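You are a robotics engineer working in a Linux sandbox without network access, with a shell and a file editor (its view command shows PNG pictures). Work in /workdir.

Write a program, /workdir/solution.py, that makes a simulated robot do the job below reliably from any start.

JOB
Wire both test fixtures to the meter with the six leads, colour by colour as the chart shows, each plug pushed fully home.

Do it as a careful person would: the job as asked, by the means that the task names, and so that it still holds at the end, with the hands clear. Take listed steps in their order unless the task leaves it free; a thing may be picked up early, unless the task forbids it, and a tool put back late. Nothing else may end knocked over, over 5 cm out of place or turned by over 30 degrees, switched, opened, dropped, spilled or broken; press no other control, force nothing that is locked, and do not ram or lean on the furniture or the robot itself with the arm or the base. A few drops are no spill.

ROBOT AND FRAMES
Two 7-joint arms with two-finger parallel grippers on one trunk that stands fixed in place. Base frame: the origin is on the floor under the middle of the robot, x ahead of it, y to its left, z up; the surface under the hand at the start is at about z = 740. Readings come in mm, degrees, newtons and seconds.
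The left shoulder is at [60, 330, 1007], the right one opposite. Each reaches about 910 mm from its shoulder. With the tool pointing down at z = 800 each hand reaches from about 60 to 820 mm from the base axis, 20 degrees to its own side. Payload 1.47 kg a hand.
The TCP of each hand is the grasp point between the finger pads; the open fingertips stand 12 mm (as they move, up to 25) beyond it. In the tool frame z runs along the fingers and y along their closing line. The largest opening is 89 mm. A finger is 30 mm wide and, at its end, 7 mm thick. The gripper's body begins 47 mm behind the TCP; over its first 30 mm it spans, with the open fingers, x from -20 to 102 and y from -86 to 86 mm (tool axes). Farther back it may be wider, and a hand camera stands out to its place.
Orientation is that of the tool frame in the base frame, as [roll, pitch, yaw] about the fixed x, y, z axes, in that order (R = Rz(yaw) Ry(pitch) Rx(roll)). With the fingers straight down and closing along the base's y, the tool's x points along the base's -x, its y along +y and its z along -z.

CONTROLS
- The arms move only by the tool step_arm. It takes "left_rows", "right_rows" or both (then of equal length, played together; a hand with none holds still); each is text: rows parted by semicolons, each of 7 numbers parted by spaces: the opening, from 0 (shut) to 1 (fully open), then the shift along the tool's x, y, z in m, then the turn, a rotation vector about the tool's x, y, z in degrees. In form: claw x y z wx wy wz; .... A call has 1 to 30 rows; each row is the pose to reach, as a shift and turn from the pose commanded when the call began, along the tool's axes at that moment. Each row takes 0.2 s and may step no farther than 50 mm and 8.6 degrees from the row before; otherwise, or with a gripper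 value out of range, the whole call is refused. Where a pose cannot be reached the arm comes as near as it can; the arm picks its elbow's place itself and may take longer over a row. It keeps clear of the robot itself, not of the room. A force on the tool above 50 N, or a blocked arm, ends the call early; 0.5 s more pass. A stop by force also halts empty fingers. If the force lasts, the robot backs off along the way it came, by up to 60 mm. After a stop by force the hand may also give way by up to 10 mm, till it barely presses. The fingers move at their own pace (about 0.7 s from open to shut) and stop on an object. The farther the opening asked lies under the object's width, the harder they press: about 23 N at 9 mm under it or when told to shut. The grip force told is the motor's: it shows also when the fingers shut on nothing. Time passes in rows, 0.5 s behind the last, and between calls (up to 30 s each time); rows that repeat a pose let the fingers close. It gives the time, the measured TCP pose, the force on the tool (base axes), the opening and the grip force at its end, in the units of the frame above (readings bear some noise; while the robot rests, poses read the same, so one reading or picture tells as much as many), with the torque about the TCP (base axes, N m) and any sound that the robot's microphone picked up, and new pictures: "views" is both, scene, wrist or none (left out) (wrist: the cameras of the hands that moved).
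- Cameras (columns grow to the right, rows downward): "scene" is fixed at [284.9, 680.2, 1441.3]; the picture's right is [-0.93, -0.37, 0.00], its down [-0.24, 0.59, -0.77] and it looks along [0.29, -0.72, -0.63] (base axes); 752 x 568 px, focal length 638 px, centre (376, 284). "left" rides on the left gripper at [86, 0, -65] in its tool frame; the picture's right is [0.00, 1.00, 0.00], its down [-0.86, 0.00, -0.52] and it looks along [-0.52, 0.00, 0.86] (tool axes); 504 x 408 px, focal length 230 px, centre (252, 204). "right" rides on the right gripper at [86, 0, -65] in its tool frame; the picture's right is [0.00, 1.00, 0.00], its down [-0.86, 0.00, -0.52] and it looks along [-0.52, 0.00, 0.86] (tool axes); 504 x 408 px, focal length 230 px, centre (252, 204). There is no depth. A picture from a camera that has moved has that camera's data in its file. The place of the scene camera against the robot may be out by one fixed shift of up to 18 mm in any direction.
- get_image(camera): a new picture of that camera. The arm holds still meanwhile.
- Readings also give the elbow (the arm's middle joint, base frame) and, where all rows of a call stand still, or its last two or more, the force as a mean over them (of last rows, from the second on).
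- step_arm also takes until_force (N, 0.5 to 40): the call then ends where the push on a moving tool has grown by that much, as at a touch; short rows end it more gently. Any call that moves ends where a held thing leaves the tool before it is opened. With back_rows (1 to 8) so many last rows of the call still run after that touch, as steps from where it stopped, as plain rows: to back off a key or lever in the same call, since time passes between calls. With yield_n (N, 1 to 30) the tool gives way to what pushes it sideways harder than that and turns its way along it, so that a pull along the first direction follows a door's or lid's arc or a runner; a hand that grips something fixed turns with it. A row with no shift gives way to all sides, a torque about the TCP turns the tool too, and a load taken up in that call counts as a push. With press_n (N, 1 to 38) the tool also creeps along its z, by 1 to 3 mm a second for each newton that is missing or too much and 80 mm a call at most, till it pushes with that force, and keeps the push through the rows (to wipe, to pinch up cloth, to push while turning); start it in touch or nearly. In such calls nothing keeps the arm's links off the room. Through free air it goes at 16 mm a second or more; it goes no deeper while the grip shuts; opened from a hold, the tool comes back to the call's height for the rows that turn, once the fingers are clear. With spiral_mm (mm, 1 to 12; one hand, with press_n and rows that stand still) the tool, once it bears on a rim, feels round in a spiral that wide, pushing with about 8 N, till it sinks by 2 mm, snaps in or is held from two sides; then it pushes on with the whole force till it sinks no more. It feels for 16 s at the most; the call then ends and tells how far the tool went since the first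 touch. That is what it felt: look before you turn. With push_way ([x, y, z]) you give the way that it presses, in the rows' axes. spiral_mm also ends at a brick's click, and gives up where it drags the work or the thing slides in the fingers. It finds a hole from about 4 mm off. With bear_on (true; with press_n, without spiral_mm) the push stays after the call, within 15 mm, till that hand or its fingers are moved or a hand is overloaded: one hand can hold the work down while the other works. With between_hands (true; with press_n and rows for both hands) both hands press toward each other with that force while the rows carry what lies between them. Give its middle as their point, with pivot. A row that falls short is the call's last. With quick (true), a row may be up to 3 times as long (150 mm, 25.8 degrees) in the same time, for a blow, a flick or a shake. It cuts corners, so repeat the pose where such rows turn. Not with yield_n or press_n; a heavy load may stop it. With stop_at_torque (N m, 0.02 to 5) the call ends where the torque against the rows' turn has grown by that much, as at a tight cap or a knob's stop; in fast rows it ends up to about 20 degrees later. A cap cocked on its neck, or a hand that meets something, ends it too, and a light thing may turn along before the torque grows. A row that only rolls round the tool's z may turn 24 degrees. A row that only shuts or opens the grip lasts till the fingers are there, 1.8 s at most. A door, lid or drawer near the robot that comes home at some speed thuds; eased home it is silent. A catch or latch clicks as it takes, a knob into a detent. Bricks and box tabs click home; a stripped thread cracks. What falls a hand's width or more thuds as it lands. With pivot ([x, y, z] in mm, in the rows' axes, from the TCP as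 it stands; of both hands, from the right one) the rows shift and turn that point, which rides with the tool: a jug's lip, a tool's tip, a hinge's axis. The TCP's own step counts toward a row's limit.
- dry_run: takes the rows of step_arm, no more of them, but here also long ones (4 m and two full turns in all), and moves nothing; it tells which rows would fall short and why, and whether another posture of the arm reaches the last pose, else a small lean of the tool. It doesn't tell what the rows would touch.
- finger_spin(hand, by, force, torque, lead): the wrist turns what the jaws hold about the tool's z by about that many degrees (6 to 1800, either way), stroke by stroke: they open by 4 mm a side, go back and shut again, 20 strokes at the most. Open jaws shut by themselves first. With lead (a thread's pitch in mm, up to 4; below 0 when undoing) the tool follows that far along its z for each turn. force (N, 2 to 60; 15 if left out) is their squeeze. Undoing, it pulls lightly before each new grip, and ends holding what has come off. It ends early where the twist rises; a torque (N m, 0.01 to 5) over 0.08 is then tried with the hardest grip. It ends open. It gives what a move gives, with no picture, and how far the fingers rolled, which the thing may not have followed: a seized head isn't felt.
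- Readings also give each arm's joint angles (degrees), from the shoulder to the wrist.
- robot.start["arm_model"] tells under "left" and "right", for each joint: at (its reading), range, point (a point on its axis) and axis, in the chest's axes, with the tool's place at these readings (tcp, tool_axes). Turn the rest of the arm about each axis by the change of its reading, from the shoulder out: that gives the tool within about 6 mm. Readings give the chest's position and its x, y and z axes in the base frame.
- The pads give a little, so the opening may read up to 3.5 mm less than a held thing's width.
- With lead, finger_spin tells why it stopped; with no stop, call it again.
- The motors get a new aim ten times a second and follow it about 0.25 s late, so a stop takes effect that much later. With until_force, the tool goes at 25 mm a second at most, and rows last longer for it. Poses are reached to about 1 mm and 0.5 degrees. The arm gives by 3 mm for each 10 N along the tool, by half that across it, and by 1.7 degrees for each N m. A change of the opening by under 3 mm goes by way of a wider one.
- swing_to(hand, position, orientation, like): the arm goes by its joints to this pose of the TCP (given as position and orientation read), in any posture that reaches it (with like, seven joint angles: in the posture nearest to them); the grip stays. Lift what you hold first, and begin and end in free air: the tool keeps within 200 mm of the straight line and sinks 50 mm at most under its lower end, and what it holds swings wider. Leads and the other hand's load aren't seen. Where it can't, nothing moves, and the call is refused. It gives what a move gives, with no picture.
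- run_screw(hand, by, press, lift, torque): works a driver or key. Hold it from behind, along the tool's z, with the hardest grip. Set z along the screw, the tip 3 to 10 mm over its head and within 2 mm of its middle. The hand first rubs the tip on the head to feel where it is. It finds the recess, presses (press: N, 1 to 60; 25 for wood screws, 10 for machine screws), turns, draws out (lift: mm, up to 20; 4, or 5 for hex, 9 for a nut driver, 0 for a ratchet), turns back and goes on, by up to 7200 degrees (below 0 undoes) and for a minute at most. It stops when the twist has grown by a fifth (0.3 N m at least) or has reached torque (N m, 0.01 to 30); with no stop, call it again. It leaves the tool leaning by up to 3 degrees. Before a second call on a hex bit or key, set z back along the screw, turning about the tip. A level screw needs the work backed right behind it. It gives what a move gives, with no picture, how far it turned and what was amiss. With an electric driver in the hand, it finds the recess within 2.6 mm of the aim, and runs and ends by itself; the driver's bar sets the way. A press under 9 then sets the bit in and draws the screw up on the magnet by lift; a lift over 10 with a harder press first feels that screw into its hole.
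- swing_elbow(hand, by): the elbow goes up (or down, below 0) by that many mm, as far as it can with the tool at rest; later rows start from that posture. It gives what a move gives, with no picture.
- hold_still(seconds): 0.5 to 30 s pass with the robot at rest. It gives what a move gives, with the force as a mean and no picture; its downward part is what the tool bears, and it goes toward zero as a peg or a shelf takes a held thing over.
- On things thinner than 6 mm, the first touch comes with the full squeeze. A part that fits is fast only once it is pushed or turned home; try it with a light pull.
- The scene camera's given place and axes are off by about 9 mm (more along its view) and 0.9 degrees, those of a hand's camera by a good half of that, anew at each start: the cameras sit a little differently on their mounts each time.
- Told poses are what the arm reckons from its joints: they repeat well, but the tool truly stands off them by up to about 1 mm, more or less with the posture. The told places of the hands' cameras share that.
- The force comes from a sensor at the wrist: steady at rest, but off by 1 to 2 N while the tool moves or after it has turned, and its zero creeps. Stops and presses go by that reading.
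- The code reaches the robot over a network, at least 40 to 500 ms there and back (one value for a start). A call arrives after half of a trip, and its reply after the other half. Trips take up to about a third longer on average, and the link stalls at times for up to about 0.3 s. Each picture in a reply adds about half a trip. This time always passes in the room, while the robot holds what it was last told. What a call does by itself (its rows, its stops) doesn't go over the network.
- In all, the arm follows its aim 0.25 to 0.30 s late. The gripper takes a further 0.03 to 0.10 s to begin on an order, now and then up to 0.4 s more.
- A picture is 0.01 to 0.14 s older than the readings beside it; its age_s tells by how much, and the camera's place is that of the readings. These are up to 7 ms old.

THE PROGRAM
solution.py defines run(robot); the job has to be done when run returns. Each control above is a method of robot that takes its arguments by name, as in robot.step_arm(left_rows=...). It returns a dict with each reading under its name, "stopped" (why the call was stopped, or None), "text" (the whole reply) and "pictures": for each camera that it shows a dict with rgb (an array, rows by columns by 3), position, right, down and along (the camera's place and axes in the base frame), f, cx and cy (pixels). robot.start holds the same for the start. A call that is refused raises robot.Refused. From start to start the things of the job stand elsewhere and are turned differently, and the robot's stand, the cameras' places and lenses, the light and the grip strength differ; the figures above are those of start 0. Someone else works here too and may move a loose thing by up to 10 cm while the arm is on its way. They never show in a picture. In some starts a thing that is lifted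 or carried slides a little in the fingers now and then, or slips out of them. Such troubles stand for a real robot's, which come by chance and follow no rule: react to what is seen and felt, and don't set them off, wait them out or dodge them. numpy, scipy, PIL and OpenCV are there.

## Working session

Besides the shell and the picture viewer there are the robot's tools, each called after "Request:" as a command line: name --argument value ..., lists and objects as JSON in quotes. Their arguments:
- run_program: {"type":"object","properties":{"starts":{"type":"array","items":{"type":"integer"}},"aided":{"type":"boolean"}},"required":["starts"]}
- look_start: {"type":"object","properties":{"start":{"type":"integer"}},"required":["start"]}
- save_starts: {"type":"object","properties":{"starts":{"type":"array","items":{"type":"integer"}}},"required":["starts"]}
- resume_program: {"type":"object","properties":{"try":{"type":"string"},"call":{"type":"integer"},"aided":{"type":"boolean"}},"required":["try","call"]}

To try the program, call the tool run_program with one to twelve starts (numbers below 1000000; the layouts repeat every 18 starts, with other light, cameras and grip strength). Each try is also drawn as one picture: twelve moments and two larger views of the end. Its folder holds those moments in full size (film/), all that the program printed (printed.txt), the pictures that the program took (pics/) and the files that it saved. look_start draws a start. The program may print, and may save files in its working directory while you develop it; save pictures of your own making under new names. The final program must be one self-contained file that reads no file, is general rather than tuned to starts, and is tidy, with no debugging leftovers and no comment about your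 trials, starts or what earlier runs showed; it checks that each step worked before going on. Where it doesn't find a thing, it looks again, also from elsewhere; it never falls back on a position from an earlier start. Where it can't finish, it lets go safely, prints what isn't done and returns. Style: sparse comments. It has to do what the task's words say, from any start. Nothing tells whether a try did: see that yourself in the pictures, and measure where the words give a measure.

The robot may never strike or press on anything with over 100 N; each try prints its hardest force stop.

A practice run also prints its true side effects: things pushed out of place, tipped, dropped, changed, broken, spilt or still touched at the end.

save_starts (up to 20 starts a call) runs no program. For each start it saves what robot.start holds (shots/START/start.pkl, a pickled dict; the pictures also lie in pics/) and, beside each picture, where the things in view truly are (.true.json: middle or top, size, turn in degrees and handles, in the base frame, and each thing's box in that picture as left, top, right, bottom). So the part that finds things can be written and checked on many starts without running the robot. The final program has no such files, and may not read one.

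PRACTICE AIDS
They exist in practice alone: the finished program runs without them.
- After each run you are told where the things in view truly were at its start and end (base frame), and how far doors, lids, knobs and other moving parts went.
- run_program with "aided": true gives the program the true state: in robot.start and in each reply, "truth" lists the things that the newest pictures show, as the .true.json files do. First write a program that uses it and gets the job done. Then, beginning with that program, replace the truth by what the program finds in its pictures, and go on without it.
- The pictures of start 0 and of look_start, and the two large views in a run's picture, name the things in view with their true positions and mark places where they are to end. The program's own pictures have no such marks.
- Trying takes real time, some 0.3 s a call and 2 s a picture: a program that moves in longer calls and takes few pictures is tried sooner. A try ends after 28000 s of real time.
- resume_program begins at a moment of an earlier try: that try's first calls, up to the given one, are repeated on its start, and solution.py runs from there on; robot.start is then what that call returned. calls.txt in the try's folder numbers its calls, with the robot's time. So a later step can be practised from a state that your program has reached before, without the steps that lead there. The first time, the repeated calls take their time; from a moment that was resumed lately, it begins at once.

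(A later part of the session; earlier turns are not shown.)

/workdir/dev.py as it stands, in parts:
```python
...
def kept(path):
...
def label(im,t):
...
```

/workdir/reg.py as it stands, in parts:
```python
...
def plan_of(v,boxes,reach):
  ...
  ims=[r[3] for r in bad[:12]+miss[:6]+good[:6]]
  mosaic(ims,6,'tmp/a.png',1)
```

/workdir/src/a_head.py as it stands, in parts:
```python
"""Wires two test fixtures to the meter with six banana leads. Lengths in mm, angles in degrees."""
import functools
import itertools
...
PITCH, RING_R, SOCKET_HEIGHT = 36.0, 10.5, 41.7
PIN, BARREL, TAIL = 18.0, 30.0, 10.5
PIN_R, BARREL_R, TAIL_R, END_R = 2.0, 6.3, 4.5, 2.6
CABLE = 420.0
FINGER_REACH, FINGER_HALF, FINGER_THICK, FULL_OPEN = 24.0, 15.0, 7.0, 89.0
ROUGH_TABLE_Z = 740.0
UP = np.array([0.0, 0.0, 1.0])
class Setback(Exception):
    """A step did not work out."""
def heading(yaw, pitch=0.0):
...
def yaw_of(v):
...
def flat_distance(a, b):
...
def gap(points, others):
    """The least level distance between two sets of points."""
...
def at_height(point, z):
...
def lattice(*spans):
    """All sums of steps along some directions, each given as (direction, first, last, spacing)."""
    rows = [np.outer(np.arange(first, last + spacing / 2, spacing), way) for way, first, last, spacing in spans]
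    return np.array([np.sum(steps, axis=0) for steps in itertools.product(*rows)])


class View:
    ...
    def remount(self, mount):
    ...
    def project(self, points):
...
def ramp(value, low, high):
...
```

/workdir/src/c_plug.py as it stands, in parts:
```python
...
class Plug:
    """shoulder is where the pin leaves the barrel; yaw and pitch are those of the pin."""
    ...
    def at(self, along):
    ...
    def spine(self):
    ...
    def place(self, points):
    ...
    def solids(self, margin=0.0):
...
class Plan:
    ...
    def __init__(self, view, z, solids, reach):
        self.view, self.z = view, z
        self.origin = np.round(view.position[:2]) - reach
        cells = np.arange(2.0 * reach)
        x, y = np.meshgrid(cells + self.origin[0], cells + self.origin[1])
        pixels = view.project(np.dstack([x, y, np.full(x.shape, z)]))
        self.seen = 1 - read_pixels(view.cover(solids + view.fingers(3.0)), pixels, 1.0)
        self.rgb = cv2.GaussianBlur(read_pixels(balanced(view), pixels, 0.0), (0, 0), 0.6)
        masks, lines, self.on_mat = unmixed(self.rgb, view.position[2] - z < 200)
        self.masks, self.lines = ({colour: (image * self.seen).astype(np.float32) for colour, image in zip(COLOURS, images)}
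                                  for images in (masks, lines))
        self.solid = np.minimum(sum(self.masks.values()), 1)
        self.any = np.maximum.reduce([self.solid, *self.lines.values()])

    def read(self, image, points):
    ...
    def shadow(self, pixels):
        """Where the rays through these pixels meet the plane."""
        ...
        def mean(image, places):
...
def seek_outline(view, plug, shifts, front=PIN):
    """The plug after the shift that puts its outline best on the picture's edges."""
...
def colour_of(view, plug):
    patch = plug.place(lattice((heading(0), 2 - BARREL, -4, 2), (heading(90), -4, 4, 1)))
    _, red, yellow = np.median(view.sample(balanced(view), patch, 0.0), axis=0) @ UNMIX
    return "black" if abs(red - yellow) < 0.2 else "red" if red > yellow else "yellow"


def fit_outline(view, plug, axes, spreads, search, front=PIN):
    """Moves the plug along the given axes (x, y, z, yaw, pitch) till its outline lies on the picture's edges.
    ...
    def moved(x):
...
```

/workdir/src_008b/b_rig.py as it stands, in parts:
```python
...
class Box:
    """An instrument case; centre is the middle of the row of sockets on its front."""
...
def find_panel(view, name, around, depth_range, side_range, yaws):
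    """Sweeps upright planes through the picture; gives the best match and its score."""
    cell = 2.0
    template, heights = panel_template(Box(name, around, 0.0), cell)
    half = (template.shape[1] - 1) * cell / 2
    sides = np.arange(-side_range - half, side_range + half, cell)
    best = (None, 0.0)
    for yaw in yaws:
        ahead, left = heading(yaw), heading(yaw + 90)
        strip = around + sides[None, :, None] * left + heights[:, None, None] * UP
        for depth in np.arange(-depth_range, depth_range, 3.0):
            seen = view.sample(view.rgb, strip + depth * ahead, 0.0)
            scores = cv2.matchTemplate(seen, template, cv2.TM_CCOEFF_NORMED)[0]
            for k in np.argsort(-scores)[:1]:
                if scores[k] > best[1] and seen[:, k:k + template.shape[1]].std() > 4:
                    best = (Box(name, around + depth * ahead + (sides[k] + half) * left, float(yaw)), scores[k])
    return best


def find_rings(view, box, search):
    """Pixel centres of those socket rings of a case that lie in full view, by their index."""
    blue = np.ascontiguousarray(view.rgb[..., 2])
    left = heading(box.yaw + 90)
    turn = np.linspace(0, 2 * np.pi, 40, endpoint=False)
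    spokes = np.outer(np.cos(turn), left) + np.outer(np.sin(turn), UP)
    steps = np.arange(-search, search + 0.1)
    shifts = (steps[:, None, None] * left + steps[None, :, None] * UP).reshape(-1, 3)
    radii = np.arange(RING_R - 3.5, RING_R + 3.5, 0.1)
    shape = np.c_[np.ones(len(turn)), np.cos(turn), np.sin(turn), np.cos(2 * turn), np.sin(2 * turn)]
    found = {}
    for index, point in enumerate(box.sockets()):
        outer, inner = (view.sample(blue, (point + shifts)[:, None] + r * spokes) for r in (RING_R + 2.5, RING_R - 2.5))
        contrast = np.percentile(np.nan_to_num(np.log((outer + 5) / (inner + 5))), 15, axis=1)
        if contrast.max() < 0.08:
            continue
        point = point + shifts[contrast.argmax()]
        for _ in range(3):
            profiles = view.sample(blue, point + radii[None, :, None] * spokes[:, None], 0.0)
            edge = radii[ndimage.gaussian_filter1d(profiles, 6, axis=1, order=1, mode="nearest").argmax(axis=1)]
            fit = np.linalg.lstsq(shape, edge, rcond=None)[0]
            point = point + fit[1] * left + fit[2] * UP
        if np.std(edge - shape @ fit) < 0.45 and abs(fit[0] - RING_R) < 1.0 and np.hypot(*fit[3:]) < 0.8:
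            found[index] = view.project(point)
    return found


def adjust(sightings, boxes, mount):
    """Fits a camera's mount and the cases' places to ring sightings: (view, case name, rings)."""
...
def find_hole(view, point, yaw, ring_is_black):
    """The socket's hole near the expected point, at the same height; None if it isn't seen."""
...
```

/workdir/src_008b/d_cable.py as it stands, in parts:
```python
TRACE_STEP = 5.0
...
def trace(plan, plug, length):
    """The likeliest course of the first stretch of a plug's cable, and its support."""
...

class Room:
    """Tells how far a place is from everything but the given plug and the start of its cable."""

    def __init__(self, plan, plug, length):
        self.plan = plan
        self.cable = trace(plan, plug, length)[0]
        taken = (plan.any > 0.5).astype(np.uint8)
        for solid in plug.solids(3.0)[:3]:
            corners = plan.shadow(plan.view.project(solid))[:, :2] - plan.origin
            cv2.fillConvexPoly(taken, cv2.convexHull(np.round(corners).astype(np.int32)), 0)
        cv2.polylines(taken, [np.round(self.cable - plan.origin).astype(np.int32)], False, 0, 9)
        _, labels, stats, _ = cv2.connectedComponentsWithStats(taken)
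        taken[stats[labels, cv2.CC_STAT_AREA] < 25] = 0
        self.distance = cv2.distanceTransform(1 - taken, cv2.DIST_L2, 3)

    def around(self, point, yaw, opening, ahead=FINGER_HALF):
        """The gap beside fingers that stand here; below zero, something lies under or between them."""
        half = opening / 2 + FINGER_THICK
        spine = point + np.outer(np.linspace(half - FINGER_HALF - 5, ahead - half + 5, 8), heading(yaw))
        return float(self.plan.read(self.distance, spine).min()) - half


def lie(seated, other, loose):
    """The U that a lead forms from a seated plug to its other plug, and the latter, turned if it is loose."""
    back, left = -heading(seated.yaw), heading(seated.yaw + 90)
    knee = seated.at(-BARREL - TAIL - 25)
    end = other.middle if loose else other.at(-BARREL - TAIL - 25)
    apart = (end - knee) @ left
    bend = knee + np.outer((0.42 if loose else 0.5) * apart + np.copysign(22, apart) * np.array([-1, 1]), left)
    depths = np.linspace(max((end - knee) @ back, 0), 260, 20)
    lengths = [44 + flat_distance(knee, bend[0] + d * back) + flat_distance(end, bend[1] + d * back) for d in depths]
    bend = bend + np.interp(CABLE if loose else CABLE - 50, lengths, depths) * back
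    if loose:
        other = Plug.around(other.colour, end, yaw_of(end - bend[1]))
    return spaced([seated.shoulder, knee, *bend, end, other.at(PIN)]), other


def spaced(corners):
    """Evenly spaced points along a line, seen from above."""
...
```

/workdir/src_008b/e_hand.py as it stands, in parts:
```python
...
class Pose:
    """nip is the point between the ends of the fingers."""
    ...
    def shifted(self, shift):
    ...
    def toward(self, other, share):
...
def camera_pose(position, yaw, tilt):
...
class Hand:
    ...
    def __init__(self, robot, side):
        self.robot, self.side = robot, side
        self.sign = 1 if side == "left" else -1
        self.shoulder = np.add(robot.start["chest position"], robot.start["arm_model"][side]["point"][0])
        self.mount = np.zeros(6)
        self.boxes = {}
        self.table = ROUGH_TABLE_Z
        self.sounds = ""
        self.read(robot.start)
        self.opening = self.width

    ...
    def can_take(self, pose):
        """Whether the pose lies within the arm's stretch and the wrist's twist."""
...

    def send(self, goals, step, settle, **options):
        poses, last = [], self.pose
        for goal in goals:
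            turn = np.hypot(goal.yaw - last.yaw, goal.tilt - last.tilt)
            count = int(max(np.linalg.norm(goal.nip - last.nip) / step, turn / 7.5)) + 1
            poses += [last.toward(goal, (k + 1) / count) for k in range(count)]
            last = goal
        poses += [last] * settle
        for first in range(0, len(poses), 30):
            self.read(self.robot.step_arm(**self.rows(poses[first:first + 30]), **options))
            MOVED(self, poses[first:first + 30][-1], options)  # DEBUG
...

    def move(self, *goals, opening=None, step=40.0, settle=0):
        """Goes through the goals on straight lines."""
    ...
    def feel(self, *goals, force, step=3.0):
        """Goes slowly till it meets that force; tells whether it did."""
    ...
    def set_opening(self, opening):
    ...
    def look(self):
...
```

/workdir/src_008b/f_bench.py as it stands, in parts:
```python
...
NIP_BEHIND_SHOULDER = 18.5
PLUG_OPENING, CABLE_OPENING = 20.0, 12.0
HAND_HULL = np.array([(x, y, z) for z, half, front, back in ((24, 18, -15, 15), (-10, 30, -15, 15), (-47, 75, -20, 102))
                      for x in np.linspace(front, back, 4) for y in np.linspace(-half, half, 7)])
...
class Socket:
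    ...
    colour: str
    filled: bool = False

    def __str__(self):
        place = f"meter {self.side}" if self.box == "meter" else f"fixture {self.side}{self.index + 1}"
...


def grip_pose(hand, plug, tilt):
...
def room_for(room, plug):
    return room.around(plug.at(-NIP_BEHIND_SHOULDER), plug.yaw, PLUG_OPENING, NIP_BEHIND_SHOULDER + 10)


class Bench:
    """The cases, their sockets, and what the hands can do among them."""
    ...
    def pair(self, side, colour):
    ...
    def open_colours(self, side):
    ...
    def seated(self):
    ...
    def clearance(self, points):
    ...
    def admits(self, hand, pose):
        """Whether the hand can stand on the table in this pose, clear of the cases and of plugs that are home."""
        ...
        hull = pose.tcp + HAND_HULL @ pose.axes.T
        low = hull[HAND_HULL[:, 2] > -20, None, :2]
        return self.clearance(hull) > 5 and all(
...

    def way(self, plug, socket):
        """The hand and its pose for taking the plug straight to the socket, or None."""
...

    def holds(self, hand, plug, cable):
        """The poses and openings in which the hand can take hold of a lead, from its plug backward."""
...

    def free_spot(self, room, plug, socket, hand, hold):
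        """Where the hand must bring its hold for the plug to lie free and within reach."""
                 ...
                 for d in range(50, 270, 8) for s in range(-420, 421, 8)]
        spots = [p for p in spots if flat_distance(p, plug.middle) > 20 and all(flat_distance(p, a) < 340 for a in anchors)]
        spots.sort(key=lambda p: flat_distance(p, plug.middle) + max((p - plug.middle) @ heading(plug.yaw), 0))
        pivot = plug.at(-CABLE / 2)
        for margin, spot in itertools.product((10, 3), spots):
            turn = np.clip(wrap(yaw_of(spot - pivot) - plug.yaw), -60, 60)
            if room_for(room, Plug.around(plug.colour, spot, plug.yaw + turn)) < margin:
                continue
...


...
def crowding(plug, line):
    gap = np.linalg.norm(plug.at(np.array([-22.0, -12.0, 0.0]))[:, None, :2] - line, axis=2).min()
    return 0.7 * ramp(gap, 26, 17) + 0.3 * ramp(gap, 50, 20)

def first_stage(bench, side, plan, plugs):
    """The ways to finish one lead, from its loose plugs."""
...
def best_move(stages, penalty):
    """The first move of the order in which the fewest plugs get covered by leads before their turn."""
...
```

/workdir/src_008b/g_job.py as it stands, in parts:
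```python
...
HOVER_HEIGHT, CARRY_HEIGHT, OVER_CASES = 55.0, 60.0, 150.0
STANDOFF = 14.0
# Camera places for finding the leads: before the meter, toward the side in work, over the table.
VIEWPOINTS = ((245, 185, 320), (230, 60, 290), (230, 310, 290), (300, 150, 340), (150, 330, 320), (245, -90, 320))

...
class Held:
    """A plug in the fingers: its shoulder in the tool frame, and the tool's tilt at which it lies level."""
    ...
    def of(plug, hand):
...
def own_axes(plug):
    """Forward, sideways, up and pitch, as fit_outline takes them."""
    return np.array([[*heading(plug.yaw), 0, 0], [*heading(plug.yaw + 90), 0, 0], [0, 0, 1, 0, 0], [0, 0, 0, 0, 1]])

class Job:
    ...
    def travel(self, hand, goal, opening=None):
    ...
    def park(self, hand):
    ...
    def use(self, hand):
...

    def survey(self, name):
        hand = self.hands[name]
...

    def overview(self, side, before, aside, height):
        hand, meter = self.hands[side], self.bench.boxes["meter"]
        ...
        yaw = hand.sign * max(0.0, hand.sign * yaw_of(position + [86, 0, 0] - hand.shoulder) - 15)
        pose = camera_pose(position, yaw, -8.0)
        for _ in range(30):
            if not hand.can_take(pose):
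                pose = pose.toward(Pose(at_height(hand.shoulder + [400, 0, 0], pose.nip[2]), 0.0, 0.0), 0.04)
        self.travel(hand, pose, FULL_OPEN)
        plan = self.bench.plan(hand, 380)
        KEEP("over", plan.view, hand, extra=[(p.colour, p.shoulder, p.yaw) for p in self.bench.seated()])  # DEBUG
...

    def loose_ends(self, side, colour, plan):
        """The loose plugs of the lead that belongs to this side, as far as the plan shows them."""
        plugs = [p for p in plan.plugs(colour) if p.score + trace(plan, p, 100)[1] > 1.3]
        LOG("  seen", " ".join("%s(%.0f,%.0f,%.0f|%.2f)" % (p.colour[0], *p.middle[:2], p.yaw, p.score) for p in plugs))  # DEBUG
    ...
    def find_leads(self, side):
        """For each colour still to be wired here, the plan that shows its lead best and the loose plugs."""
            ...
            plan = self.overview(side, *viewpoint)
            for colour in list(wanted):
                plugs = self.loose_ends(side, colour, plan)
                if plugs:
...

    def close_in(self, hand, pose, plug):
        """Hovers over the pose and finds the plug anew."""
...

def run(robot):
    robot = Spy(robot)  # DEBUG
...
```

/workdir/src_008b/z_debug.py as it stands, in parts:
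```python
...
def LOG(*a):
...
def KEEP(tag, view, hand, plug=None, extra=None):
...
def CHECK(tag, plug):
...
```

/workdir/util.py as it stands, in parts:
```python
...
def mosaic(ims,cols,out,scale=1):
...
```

```bash
cd /workdir && python3 - <<'EOF'
s=open('src/c_plug.py').read()
s=s.replace("abs(red - yellow) < 0.2 else","abs(red - yellow) < 0.11 else")
open('src/c_plug.py','w').write(s)

s=open('src/d_cable.py').read()
a=s.index("class Room:");b=s.index("def lie(")
s=s[:a]+'''class Room:
    """Tells how far a place is from everything but the given plug and the start of its cable."""

    def __init__(self, plan, plug, seated):
        self.plan = plan
        self.cable = trace(plan, plug, 120)[0]
        own, pin = np.zeros((2, *plan.seen.shape), np.uint8)
        for image, solid in zip((pin, own, own), plug.solids(3.0)):
            corners = plan.shadow(plan.view.project(solid))[:, :2] - plan.origin
            cv2.fillConvexPoly(image, cv2.convexHull(np.round(corners).astype(np.int32)), 1)
        cv2.polylines(own, [np.round(self.cable - plan.origin).astype(np.int32)], False, 1, 9)
        shade = cv2.dilate(own, np.ones((7, 7), np.uint8))
        foreign = [plan.lines[c] for c in ("red", "yellow") if c != plug.colour] + [plan.solid - plan.masks[plug.colour]]
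        taken = (np.maximum.reduce([plan.any * (1 - shade), plan.solid * (1 - own), *foreign]) > 0.6) * (1 - pin)
        _, labels, stats, _ = cv2.connectedComponentsWithStats(taken)
        taken[stats[labels, cv2.CC_STAT_AREA] < 30] = 0

        # Near a plug that is home a cable may hang in the air, and is then drawn out of its place.
        heights = [ramp(np.linalg.norm(plan.cells - other.at(-BARREL - TAIL)[:2], axis=2), 140, 10) for other in seated]
        if heights:
            hanging = np.dstack([plan.cells, plan.z + np.max(heights, axis=0) * (SOCKET_HEIGHT - BARREL_R)])
            taken |= plan.read(taken, plan.shadow(plan.view.project(hanging).reshape(-1, 2)).reshape(hanging.shape))
        self.distance = cv2.distanceTransform(1 - taken, cv2.DIST_L2, 3)

    def around(self, points, yaw, ahead=FINGER_HALF):
        """The gap beside open fingers at each point; below zero, something lies under or between them."""
        half = OPENING / 2 + FINGER_THICK
        prints = lattice((heading(yaw), -FINGER_HALF, ahead, 3), (heading(yaw + 90), -half, half, half / 5))
        return self.plan.read(self.distance, points[..., None, :] + prints).min(axis=-1) - 1


'''+s[b:]
open('src/d_cable.py','w').write(s)

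s=open('src/c_plug.py').read()
s=s.replace('''        cells = np.arange(2.0 * reach)
        x, y = np.meshgrid(cells + self.origin[0], cells + self.origin[1])
        pixels = view.project(np.dstack([x, y, np.full(x.shape, z)]))
''','''        self.cells = np.dstack(np.meshgrid(*[np.arange(2.0 * reach)] * 2)) + self.origin
        pixels = view.project(np.insert(self.cells, 2, z, axis=2))
''')
open('src/c_plug.py','w').write(s)

s=open('src/a_head.py').read()
s=s.replace("FINGER_REACH, FINGER_HALF, FINGER_THICK, FULL_OPEN = 24.0, 15.0, 7.0, 89.0","FINGER_REACH, FINGER_HALF, FINGER_THICK = 24.0, 15.0, 7.0\nOPENING, FULL_OPEN = 21.0, 89.0")
s=s.replace('''    return np.array([np.sum(steps, axis=0) for steps in itertools.product(*rows)])''','''    return functools.reduce(lambda sums, row: (sums[:, None] + row).reshape(-1, 3), rows)''')
open('src/a_head.py','w').write(s)

s=open('src/e_hand.py').read()
s=s.replace('''        self.table = ROUGH_TABLE_Z
''','''        self.table = ROUGH_TABLE_Z
        self.felt_table = 2.0
''')
open('src/e_hand.py','w').write(s)

s=open('src/f_bench.py').read()
s=s.replace("PLUG_OPENING, CABLE_OPENING = 20.0, 12.0\n","")
s=s.replace("plug.yaw, PLUG_OPENING, NIP_BEHIND_SHOULDER + 10)","plug.yaw, NIP_BEHIND_SHOULDER + PIN)")
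a=s.index("        low = hull[HAND_HULL");b=s.index("    def way(")
s=s[:a]+'''        low = hull[HAND_HULL[:, 2] > -20]
        return self.clearance(hull) > 5 and all(
            gap(low, plug.at(np.linspace(0, -BARREL - TAIL, 6))) > BARREL_R + 2 for plug in self.seated())

'''+s[b:]
a=s.index("    def holds(");b=s.index("    def free_spot(")
s=s[:a]+'''    def entry(self, hand, pose, room, side_cost):
        """The nearest place where the fingers can come down freely, to sweep from there to the pose; or None."""
        steps = lattice((heading(0), -66, 54, 3), (heading(90), -36, 36, 3))
        steps = steps[np.argsort(np.abs(steps) @ [1, side_cost, 0])]
        shifts = Rotation.from_euler("z", pose.yaw, degrees=True).apply(steps)
        free = room.around(pose.nip + shifts, pose.yaw) > np.minimum(np.linalg.norm(shifts, axis=1) / 6, 2)
        return next((entry for entry in map(pose.shifted, shifts[free]) if self.admits(hand, entry)), None)

    def holds(self, hand, plug, cable):
        """The poses in which the hand can take hold of a lead, from its plug backward."""
        line = spaced([plug.at(-NIP_BEHIND_SHOULDER + 2 * TRACE_STEP), *cable])
        for k in (2, 3, *range(11, len(line) - 2)):
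            along = yaw_of(line[k - 2] - line[k + 2])
            poses = (Pose(at_height(line[k - 2:k + 3].mean(axis=0), hand.table + FINGER_HALF * np.sin(np.radians(tilt))),
                          hand.own_yaw(along + turn), tilt) for turn in (0, 180) for tilt in (1, 6, 14))
            yield from itertools.islice((pose for pose in poses if self.admits(hand, pose)), 1)

'''+s[b:]
s=s.replace("flat_distance(p, plug.middle) > 20 and","flat_distance(p, plug.middle) > 45 and")
s=s.replace("if room_for(room, Plug.around(plug.colour, spot, plug.yaw + turn)) < margin:","moved = Plug.around(plug.colour, spot, plug.yaw + turn)\n            if room_for(room, moved) * room.plan.read(room.plan.seen, moved.spine).min() < margin:")
s=s.replace("itertools.product((10, 3), spots)","itertools.product((10, 3, -1), spots)")
s=s.replace('''    gap = np.linalg.norm(plug.at(np.array([-22.0, -12.0, 0.0]))[:, None, :2] - line, axis=2).min()
    return 0.7 * ramp(gap, 26, 17) + 0.3 * ramp(gap, 50, 20)''','''    near = gap(plug.spine[:5:2], line)
    return 0.7 * ramp(near, 26, 17) + 0.3 * ramp(near, 50, 20)''')
open('src/f_bench.py','w').write(s)

s=open('src/g_job.py').read()
# survey
a=s.index("    def survey(");b=s.index("    def overview(")
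s=s[:a]+'''    def measure(self, name, offset):
        """Finds the meter and one fixture, and measures them together with that side's camera mount."""
        hand, known = self.hands[name], self.bench.boxes
        self.use(hand)
        z = ROUGH_TABLE_Z + SOCKET_HEIGHT
        middle = np.array([650.0, known["meter"].centre[1] if known else -60.0, z]) + offset
        self.travel(hand, camera_pose(middle + [-370, hand.sign * 130, 180], 0.0, 30.0), FULL_OPEN)
        views = [hand.look()]
        meter = find_panel(views[0], "meter", middle, 150, 220, np.arange(-12, 13, 4))
        known.setdefault("meter", meter)
        ahead, aside = heading(meter.yaw), hand.sign * heading(meter.yaw + 90)
        self.travel(hand, camera_pose(meter.centre + 190 * aside - 250 * ahead + 120 * UP + offset / 3, meter.yaw, 32.0))
        views.append(hand.look())
        boxes = {"meter": meter, name: find_panel(views[1], name, meter.centre + 275 * aside + offset / 2, 70, 70,
                                                  meter.yaw + np.arange(-36, 37, 6))}

        def fit(search, needed):
            sightings = [(v, n, find_rings(v.remount(hand.mount), b, search)) for v in views for n, b in boxes.items()]
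            if any(sum(len(rings) for _, n, rings in sightings if n == box) < needed for box in boxes):
                raise Setback("too few sockets were seen")
            mount, fitted, miss = adjust([s for s in sightings if s[2]], boxes, hand.mount)
            LOG("  fit", [len(s[2]) for s in sightings], mount, [np.r_[b.centre, b.yaw] for b in fitted.values()], "%.2f" % miss)  # DEBUG
            if miss > 0.8:
                raise Setback("the views of the sockets disagree")
            hand.mount = mount
            boxes.update(fitted)

        fit(12, 3)
        half = boxes["meter"].centre + 2 * PITCH * aside
        for target, yaw, tilt in ((half, meter.yaw - hand.sign * 25, 25), (half, meter.yaw + hand.sign * 10, 6),
                                  (boxes[name].centre, boxes[name].yaw + hand.sign * 30, 25),
                                  (boxes[name].centre, boxes[name].yaw, 6)):
            back, high = (190, 110) if tilt > 10 else (150, 145)
            hand.move(hand.within_reach(camera_pose(target - back * heading(yaw) + high * UP, yaw, tilt)), settle=1)
            views.append(hand.look())
        fit(7, 8)
        hand.boxes = boxes
        hand.table = boxes["meter"].centre[2] - SOCKET_HEIGHT
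        known.update(boxes)
        for k, v in enumerate(views): KEEP("survey%d" % k, v, hand)  # DEBUG

    def survey(self, name):
        for offset in SURVEY_OFFSETS:
            try:
                return self.measure(name, np.array(offset))
            except self.failures as failure:
                print(f"Looking for the meter and fixture {name} again: {failure}")
        raise Setback(f"the meter or fixture {name} was not found")

'''+s[b:]
s=s.replace('''        pose = camera_pose(position, yaw, -8.0)
        for _ in range(30):
            if not hand.can_take(pose):
                pose = pose.toward(Pose(at_height(hand.shoulder + [400, 0, 0], pose.nip[2]), 0.0, 0.0), 0.04)
        self.travel(hand, pose, FULL_OPEN)
''','''        self.travel(hand, hand.within_reach(camera_pose(position, yaw, -8.0)), FULL_OPEN)
''')
s=s.replace('''STANDOFF = 14.0
''','''STANDOFF = 14.0
SURVEY_OFFSETS = ((0, 0, 0), (0, 120, 0), (0, -120, 0), (90, 0, 0), (-70, 0, 0))
''')
s=s.replace("    def loose_ends(self, side, colour, plan):","    def loose_ends(self, side, colour, plan, seen):")
s=s.replace("plugs = [p for p in plan.plugs(colour) if p.score + trace(plan, p, 100)[1] > 1.3]","plugs = [p for p in seen if p.colour == colour and p.score + trace(plan, p, 100)[1] > 1.35]")
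s=s.replace('''            for colour in list(wanted):
                plugs = self.loose_ends(side, colour, plan)''','''            seen = plan.plugs()
            for colour in list(wanted):
                plugs = self.loose_ends(side, colour, plan, seen)''')
a=s.index("    def close_in(");b=s.index("def run(robot):")
s=s[:a]+'''    def locate(self, hand, plug):
        """Finds the plug anew from close by; gives it and the room around it."""
        plan = self.bench.plan(hand, 190)
        near = [p for p in plan.plugs(plug.middle) if p.colour == plug.colour and p.score > 0.5]
        KEEP("hover", plan.view, hand, near[0] if near else plug, [(p.colour, p.shoulder, p.yaw) for p in self.bench.seated()])  # DEBUG
        if not near:
            raise Setback("the plug is no longer there")
        plug = min(near, key=lambda p: flat_distance(p.middle, plug.middle) - 40 * p.score)
        plug = fit_outline(plan.view, plug, np.eye(5)[[0, 1, 3]], [3, 3, 8], 2.0)
        CHECK("hover", plug)  # DEBUG
        return plug, Room(plan, plug, self.bench.seated())

    def touch_down(self, hand, pose):
        """Lowers the fingers onto the table, or onto a cable that lies on it."""
        if not hand.feel(pose.shifted(-5 * UP), force=4):
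            raise Setback("the table was not felt")
        height = hand.pose.nip[2] - pose.nip[2]
        LOG("    touch at %.1f" % height)  # DEBUG
        if height > hand.felt_table + 5:
            raise Setback("the fingers came down on something")
        if height < hand.felt_table + 1.5:
            hand.felt_table = (hand.felt_table + 2 * height) / 3
            hand.move(pose.shifted((height + 0.8) * UP))

    def sweep_in(self, hand, pose, entry):
        """Comes down at the entry, goes over to the plug's line and along it, pushing other cables aside."""
        ahead = heading(pose.yaw)
        along = (entry.nip - pose.nip) @ ahead
        in_line, over = pose.shifted(along * ahead), (hand.felt_table + 2 * BARREL_R + 2) * UP
        hand.move(entry.shifted(52 * UP), opening=OPENING, step=17, settle=2)
        hand.move(entry.shifted(over), step=13)
        if flat_distance(entry.nip, in_line.nip) > 1 and hand.feel(in_line.shifted(over), force=5):
            raise Setback("a cable does not give way")
        self.touch_down(hand, in_line)
        if abs(along) > 1:
            if hand.feel(pose.at_height(hand.pose.nip[2] + 0.5), force=5):
                raise Setback("a cable does not give way")
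            self.touch_down(hand, pose)

    def shut(self, hand):
        """Shuts the fingers; if they catch a cable beside the plug, shuts them again above that cable."""
        self.taken_from = hand.pose
        hand.set_opening(0)
        if hand.width > 13.7:
            LOG("    !wide %.1f" % hand.width)  # DEBUG
            hand.set_opening(OPENING)
            hand.move(hand.pose.shifted(2.8 * UP))
            hand.set_opening(0)
        LOG("    width %.1f" % hand.width)  # DEBUG
        if hand.width < 1:
            raise Setback("the fingers shut on nothing")

    def pick(self, hand, plug, pose, entry, room):
        self.sweep_in(hand, pose, entry)
        covered = room.around(entry.nip, entry.yaw, NIP_BEHIND_SHOULDER + PIN) < 0
        if covered or flat_distance(entry.nip, pose.nip) > 5:
            KEEP("swept", hand.look(), hand)  # DEBUG
            self.shut(hand)
            clear = entry.shifted(-22 * covered * heading(pose.yaw))
            pose = clear if self.bench.admits(hand, clear) else entry
            hand.feel(pose.at_height(hand.pose.nip[2] + 1), force=5, step=5)
            hand.set_opening(OPENING)
            plug, _ = self.locate(hand, Plug.around(plug.colour, hand.pose.nip, pose.yaw))
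            pose = grip_pose(hand, Plug.around(plug.colour, plug.middle, pose.yaw), pose.tilt)
            LOG("    regrip by", pose.nip - hand.pose.nip)  # DEBUG
            hand.move(pose.at_height(hand.pose.nip[2]), step=5)
            self.touch_down(hand, pose)
        self.shut(hand)
        view, side = hand.look(), heading(hand.pose.yaw + 90)
        plug = Plug(plug.colour, plug.shoulder - (plug.shoulder - hand.pose.nip) @ side * side, hand.pose.yaw)
        plug = fit_outline(view, plug, own_axes(plug), [2, 2], 2.5)
        KEEP("grip", view, hand, plug)  # DEBUG
        CHECK("grip", plug)  # DEBUG
        if not hand.holds_plug or colour_of(view, plug) != plug.colour:
            raise Setback("the fingers did not close on the plug")
        return Held.of(plug, hand)

    def carry(self, hand, goal, tethered):
        """Takes the held plug to the goal, low over the table and along the front of the cases."""
        z = hand.table + CARRY_HEIGHT
        back = -heading(self.bench.boxes["meter"].yaw)

        def in_front(pose):
            while self.bench.clearance(pose.nip) < 75:
                pose = pose.shifted(5 * back)
            return pose

        start, end = hand.pose.at_height(z), goal.at_height(z)
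        lane = [start, *(in_front(start.toward(end, share)) for share in (0.0, 0.25, 0.5, 0.75, 1.0)), end]
        if not tethered:
            hand.move(*lane, step=22)
        elif hand.feel(*lane, force=8, step=22):
            raise Setback("the lead is caught")
        hand.move(goal, step=12, settle=1)

    def set_down(self, hand, pose):
        hand.feel(pose.shifted(0.5 * UP), force=4, step=5)
        hand.set_opening(OPENING)
        self.taken_from = None

    def shift(self, hand, plug, socket, room, wide_room):
        """Draws a plug that can't be taken as it lies to a better place."""
        def cost(hold):
            return (abs(hold.yaw - hand.pose.yaw) / 30 + flat_distance(hold.nip, plug.middle) / 40 + hold.tilt / 6
                    - 4 * np.clip(room.around(hold.nip, hold.yaw), -1, 1) + 4 * self.misses_at(hold.nip))

        hold = min(self.bench.holds(hand, plug, room.cable), key=cost, default=None)
        if not hold:
            raise Setback("the lead is out of reach")
        goal = self.bench.free_spot(wide_room, plug, socket, hand, hold)
        LOG("    shift: hold %.0f behind, room %.1f, by" % (flat_distance(hold.nip, plug.shoulder), room.around(hold.nip, hold.yaw)), goal.nip - hold.nip, "yaw %.0f turn %.0f" % (hold.yaw, goal.yaw - hold.yaw))  # DEBUG
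        self.missed.append(hold.nip)
        self.sweep_in(hand, hold, hold)
        self.shut(hand)
        KEEP("hold", hand.look(), hand)  # DEBUG
        lift = (20 if room_for(room, plug) > 0 else 6) * UP
        hand.feel(hold.shifted(lift), goal.shifted(lift), force=5, step=5)
        KEEP("drawn", hand.look(), hand)  # DEBUG
        self.set_down(hand, hand.pose.at_height(self.taken_from.nip[2]))

    def sight(self, hand, held, socket, hole):
        """One look along the plug: where it now sits in the fingers, and where the hole is."""
        if not hand.holds_plug:
            raise Setback("the plug slipped out")
        view, plug = hand.look(), held.plug(hand)
        KEEP("near", view, hand, plug, (hole, socket.box, socket.index))  # DEBUG
        CHECK("carried", plug)  # DEBUG
        axes = own_axes(plug)
        forward, sideways = axes[:, :3] @ (fit_outline(view, plug, axes, [3, 1], 2.5).shoulder - plug.shoulder)
        LOG("    %sslide %.1f %.1f width %.1f" % ("!" * int(abs(forward) > 2), forward, sideways, hand.width))  # DEBUG
        plug.shoulder = plug.shoulder + np.array([forward * (abs(forward) > 2), sideways]) @ axes[:, :3]
        found = find_hole(view, hole, self.bench.seat(socket, hand).yaw, socket.box == "meter" and held.colour == "black")
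        return Held.of(plug, hand), hole if found is None else found

    def insert(self, hand, held, socket):
        seat = self.bench.seat(socket, hand)
        hole, yaw, ahead = seat.shoulder, seat.yaw, heading(seat.yaw)
        self.carry(hand, held.pose(hole - STANDOFF * ahead, yaw), any(s.filled for s in self.bench.pair(socket.side, socket.colour)))
        for rise in (0.0, 1.8, -1.8):
            held, hole = self.sight(hand, held, socket, hole)
            aim = hole + rise * UP
            hand.sounds = ""
            hand.move(held.pose(aim - 7 * ahead, yaw), step=4)
            hand.feel(held.pose(aim - 6 * ahead, yaw), held.pose(aim + 10 * ahead, yaw), force=8, step=2)
            depth = (held.plug(hand).at(PIN) - hole) @ ahead
            LOG("    %sprobe" % ("!" * int(depth < 6)), held.plug(hand).at(PIN) - hole, hand.force, "tilt %.0f" % held.tilt, hole - seat.shoulder)  # DEBUG
            if depth > 6 and hand.holds_plug:
                return self.push_home(hand, socket)
            hand.move(hand.pose.shifted(-(STANDOFF + depth) * ahead), step=6, settle=1)
        raise Setback("the pin did not find the hole")

    def push_home(self, hand, socket):
        """Pushes the held plug in till it snaps; if it doesn't, once more with a grip farther back."""
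        ahead = heading(self.bench.seat(socket, hand).yaw)
        socket.filled, self.taken_from = True, None
        hand.feel(hand.pose.shifted(22 * ahead), force=16)
        LOG("    push", hand.pose.nip - self.bench.seat(socket, hand).shoulder, hand.force, hand.sounds)  # DEBUG
        hand.set_opening(OPENING)
        if "snap" not in hand.sounds:
            hand.move(hand.pose.shifted(-6 * ahead))
            hand.set_opening(0)
            hand.feel(hand.pose.shifted(15 * ahead), force=18)
            LOG("    !push again", hand.pose.nip - self.bench.seat(socket, hand).shoulder, hand.force, hand.sounds)  # DEBUG
            hand.set_opening(OPENING)
        hand.move(hand.pose.shifted(24 * UP), hand.pose.shifted(60 * UP - 25 * ahead), step=22)
        socket.home = "snap" in hand.sounds

    def misses_at(self, point):
        return sum(flat_distance(point, other) < 18 for other in self.missed)

    def connect(self, plan, plug, socket):
        """Takes a loose plug to its socket, or first to where it can be taken."""
        LOG("==", socket, plug.middle, plug.yaw)  # DEBUG
        wide_room = Room(plan, plug, self.bench.seated())
        way = self.bench.way(plug, socket)
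        if way:
            hand, pose = way
        else:
            holds = [(h, pose) for h in self.hands.values() for pose in self.bench.holds(h, plug, wide_room.cable)]
            if not holds:
                raise Setback("the lead is out of reach")
            hand, pose = min(holds, key=lambda hold: flat_distance(hold[1].nip, plug.middle) + abs(hold[1].yaw))
        self.use(hand)
        self.travel(hand, pose.at_height(hand.table + HOVER_HEIGHT), 55.0)
        plug, room = self.locate(hand, plug)
        pose = grip_pose(hand, plug, pose.tilt)
        misses = self.misses_at(plug.middle) % 3
        entry = way and misses < 2 and self.bench.admits(hand, pose) and self.bench.entry(hand, pose, room, 2.5 - 2 * misses)
        LOG("    %s tilt %d room %.1f" % (hand.side, pose.tilt, room_for(room, plug)), "entry", entry and (entry.nip - pose.nip) @ own_axes(plug)[:, :3].T)  # DEBUG
        if entry:
            self.insert(hand, self.pick(hand, plug, pose, entry, room), socket)
        else:
            self.shift(hand, plug, socket, room, wide_room)

    def let_go(self):
        """Lays what the hand still holds back where it was taken from."""
        hand = self.active
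        with contextlib.suppress(*self.failures):
            if self.taken_from and hand.width > 1 and hand.pose.nip[2] > hand.table + 25:
                hand.move(hand.pose.shifted(-20 * heading(hand.pose.yaw)), step=8)
                self.carry(hand, self.taken_from.shifted(15 * UP), False)
                self.set_down(hand, self.taken_from)
        if hand.opening == 0:
            hand.set_opening(max(hand.width + 6, OPENING))
        self.taken_from = None

    def wire(self, side):
        for _ in range(14):
            if not self.bench.open_colours(side):
                return
            plug = None
            try:
                leads = self.find_leads(side)
                if not leads:
                    return
                plug, socket = best_move([first_stage(self.bench, side, *lead) for lead in leads.values()],
                                         lambda p: 0.3 * self.misses_at(p.middle))
                plan, plugs = leads[plug.colour]
                self.mates.update({(side, p.colour): p for p in plugs if p is not plug})
                self.connect(plan, plug, socket)
                if socket.filled and not socket.home:
                    self.inspect(side, socket.box)
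            except self.failures as failure:
                print(f"Side {side}: {failure}")
                LOG("    !SETBACK", failure)  # DEBUG
                KEEP("fail", self.active.look(), self.active)  # DEBUG
                self.missed += [plug.middle] if plug else []
                self.let_go()

    def look_over(self, sockets, aside):
        """Looks down on a group of sockets; gives the hand and how far each plug stands out, None where there is none."""
        own = self.hands[sockets[0].side]
        seat = self.bench.seat(sockets[1])
        position = seat.shoulder + aside * heading(seat.yaw + 90) + 150 * UP
        options = [(hand, camera_pose(position - (125 + 2 * tilt) * heading(seat.yaw), seat.yaw, tilt))
                   for hand in (own, *self.hands.values()) for tilt in (0, 8, 16)]
        hand, pose = next((option for option in options if option[0].can_take(option[1])), options[2])
        self.use(hand)
        self.travel(hand, hand.within_reach(pose), FULL_OPEN)
        view = hand.look()
        KEEP("check", view, hand, extra=[(p.colour, p.shoulder, p.yaw) for p in (self.bench.seat(s, hand) for s in sockets)])  # DEBUG
        shifts = lattice((heading(seat.yaw), -16, 3, 0.5), (heading(seat.yaw + 90), -1.5, 1.5, 0.5))
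        gaps = []
        for seat in (self.bench.seat(socket, hand) for socket in sockets):
            seen = seek_outline(view, seat, shifts, -BARREL / 2)
            there = seen.score > 0.15 and colour_of(view, seen) == seen.colour
            gaps.append((seat.shoulder - seen.shoulder) @ heading(seat.yaw) if there else None)
            LOG("    %scheck %s score %.2f out" % ("!" * int(gaps[-1] is None or gaps[-1] > 1.5), seat.colour, seen.score), gaps[-1])  # DEBUG
        return hand, gaps

    def inspect(self, side, box):
        """Notes which plugs of a group are home, and pushes in those that stand out."""
        sockets = [s for s in self.bench.sockets if (s.side, s.box) == (side, box)]
        hand, gaps = self.look_over(sockets, 0)
        if any(socket.filled != (out is not None) for socket, out in zip(sockets, gaps)):
            hand, gaps = self.look_over(sockets, 25 * hand.sign)
        for socket, out in zip(sockets, gaps):
            socket.filled = out is not None
            socket.home = socket.filled and out < (2.2 if socket.home else 1.2)
        for socket, out in zip(sockets, gaps):
            if socket.filled and not socket.home:
                self.press(hand, socket, out)

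    def press(self, hand, socket, out):
        seat = self.bench.seat(socket, hand)
        poses = [grip_pose(hand, seat, tilt).shifted(1.5 * UP - (out + 3) * heading(seat.yaw)) for tilt in (6, 12, 18)]
        pose = next(filter(hand.can_take, poses), poses[-1])
        self.travel(hand, pose.shifted(45 * UP - 20 * heading(seat.yaw)), OPENING)
        hand.move(pose.shifted(22 * UP), step=12)
        if hand.feel(pose, force=4):
            raise Setback("the fingers came down on something")
        hand.sounds = ""
        hand.set_opening(0)
        self.push_home(hand, socket)

    def work(self):
        for side in "AB":
            self.survey(side)
        for _ in range(4):
            for side in "BA":
                self.wire(side)
            for side, box in (("A", "A"), ("A", "meter"), ("B", "meter"), ("B", "B")):
                try:
                    self.inspect(side, box)
                except self.failures as failure:
                    print(f"Checking side {side}: {failure}")
                    self.let_go()
            if all(socket.home for socket in self.bench.sockets):
                return

    def run(self):
        try:
            self.work()
            for side in "BA": self.overview(side, *VIEWPOINTS[0])  # DEBUG
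        except self.failures as failure:
            print(f"Stopped: {failure}")
        self.let_go()
        with contextlib.suppress(*self.failures):
            self.park(self.active)
        left = [str(socket) for socket in self.bench.sockets if not socket.home]
        print("Not done: " + ", ".join(left) if left else "All twelve plugs are home.")


'''+s[b:]
s=s.replace('''    """Forward, sideways, up and pitch, as fit_outline takes them."""
    return np.array([[*heading(plug.yaw), 0, 0], [*heading(plug.yaw + 90), 0, 0], [0, 0, 1, 0, 0], [0, 0, 0, 0, 1]])''','''    """Forward and sideways, as fit_outline takes them."""
    return np.array([[*heading(plug.yaw), 0, 0], [*heading(plug.yaw + 90), 0, 0]])''')
open('src/g_job.py','w').write(s)
s=open('src/a_head.py').read().replace("import functools","import contextlib\nimport functools");open('src/a_head.py','w').write(s)
s=open('src/f_bench.py').read().replace("    filled: bool = False\n","    filled: bool = False\n    home: bool = False\n");open('src/f_bench.py','w').write(s)
s=open('src/e_hand.py').read().replace('''    def send(self''','''    def within_reach(self, pose):
        for _ in range(30):
            if not self.can_take(pose):
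                pose = pose.toward(Pose(at_height(self.shoulder + [400, 0, 0], pose.nip[2]), 0.0, pose.tilt), 0.04)
        return pose

    def send(self''');open('src/e_hand.py','w').write(s)
s=open('src/b_rig.py').read()
s=s.replace("gives the best match and its score.","gives the case that matches best.").replace("    best = (None, 0.0)\n","    best, best_score = None, 0.4\n")
a=s.index("            for k in np.argsort(-scores)[:1]:");b=s.index("def find_rings(")
s=s[:a]+'''            k = scores.argmax()
            if scores[k] > best_score and seen[:, k:k + template.shape[1]].std() > 4:
                best, best_score = Box(name, around + depth * ahead + (sides[k] + half) * left, float(yaw)), scores[k]
    if not best:
        raise Setback("a front panel was not seen")
    LOG("panel %.2f" % best_score)  # DEBUG
    return best


'''+s[b:]
open('src/b_rig.py','w').write(s)
EOF
./build.sh; cat > t3.py <<'EOF'
from reg import *
class FH:
    sign=1
    def own_yaw(s,y): return y
ims=[];n=0
for f in sorted(glob.glob('runs/00[78]*/v*_hover.pkl')):
    v=kept(f);P,S=plan_of(v,v.boxes,190)
    L=[p for p in P.plugs(v.tcp) if p.colour==v.plug.colour]
    if not L: print('none',f);continue
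    p=fit_outline(v,L[0],np.eye(5)[[0,1,3]],[3,3,8],2.);R=Room(P,p,S);B=Bench({});B.admits=lambda h,p:True
    pose=grip_pose(FH(),p,6);e=B.entry(None,pose,R,2.5);n+=1
    if e and flat_distance(e.nip,pose.nip)<1 and room_for(R,p)>0: continue
    im=P.rgb.copy();im[R.distance==0]=im[R.distance==0]*.5+[127,0,127]
    if e: cv2.polylines(im,[np.int32([(e.nip+a*heading(p.yaw)+b*heading(p.yaw+90))[:2]-P.origin for a,b in ((15,17),(15,-17),(-15,-17),(-15,17))])],True,(255,255,255))
    c=(p.middle[:2]-P.origin).astype(int)
    ims.append(label(np.swapaxes(im,0,1)[c[0]-90:c[0]+60,c[1]-65:c[1]+65][::-1,::-1],f.split('start')[1][:7]))
print(n,len(ims));mosaic(ims,10,'tmp/a.png',1.2)
EOF
python3 t3.py
```

```text
1448 solution.py
none runs/007_start9/v157_hover.pkl
none runs/007_start9/v162_hover.pkl
none runs/007_start9/v207_hover.pkl
none runs/007_start9/v211_hover.pkl
none runs/007_start9/v215_hover.pkl
none runs/007_start9/v226_hover.pkl
73 31
```

View /workdir/tmp/a.png

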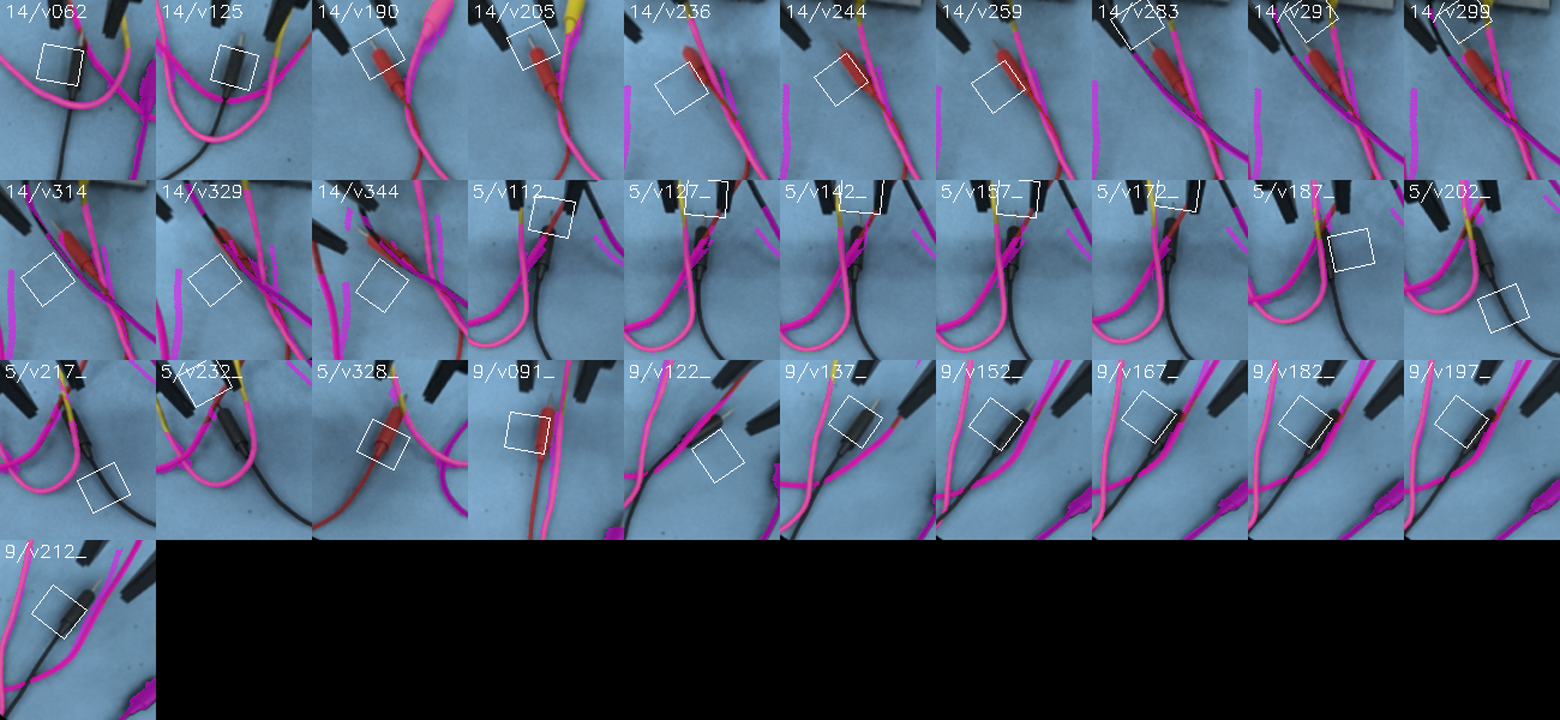

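```bash
cd /workdir && python3 - <<'EOF'
s=open('src/d_cable.py').read()
s=s.replace("        self.distance = cv2.distanceTransform(1 - taken,","        taken[plan.seen < 0.5] = 1\n        self.distance = cv2.distanceTransform(1 - taken,")
open('src/d_cable.py','w').write(s)
s=open('src/f_bench.py').read()
s=s.replace("moved = Plug.around(plug.colour, spot, plug.yaw + turn)\n            if room_for(room, moved) * room.plan.read(room.plan.seen, moved.spine).min() < margin:","if room_for(room, Plug.around(plug.colour, spot, plug.yaw + turn)) < margin:")
open('src/f_bench.py','w').write(s)
s=open('src/g_job.py').read()
s=s.replace("HOVER_HEIGHT), 55.0)","HOVER_HEIGHT), 0.9 * FULL_OPEN)")
open('src/g_job.py','w').write(s)
EOF
./build.sh
```

```text
1448 solution.py
```

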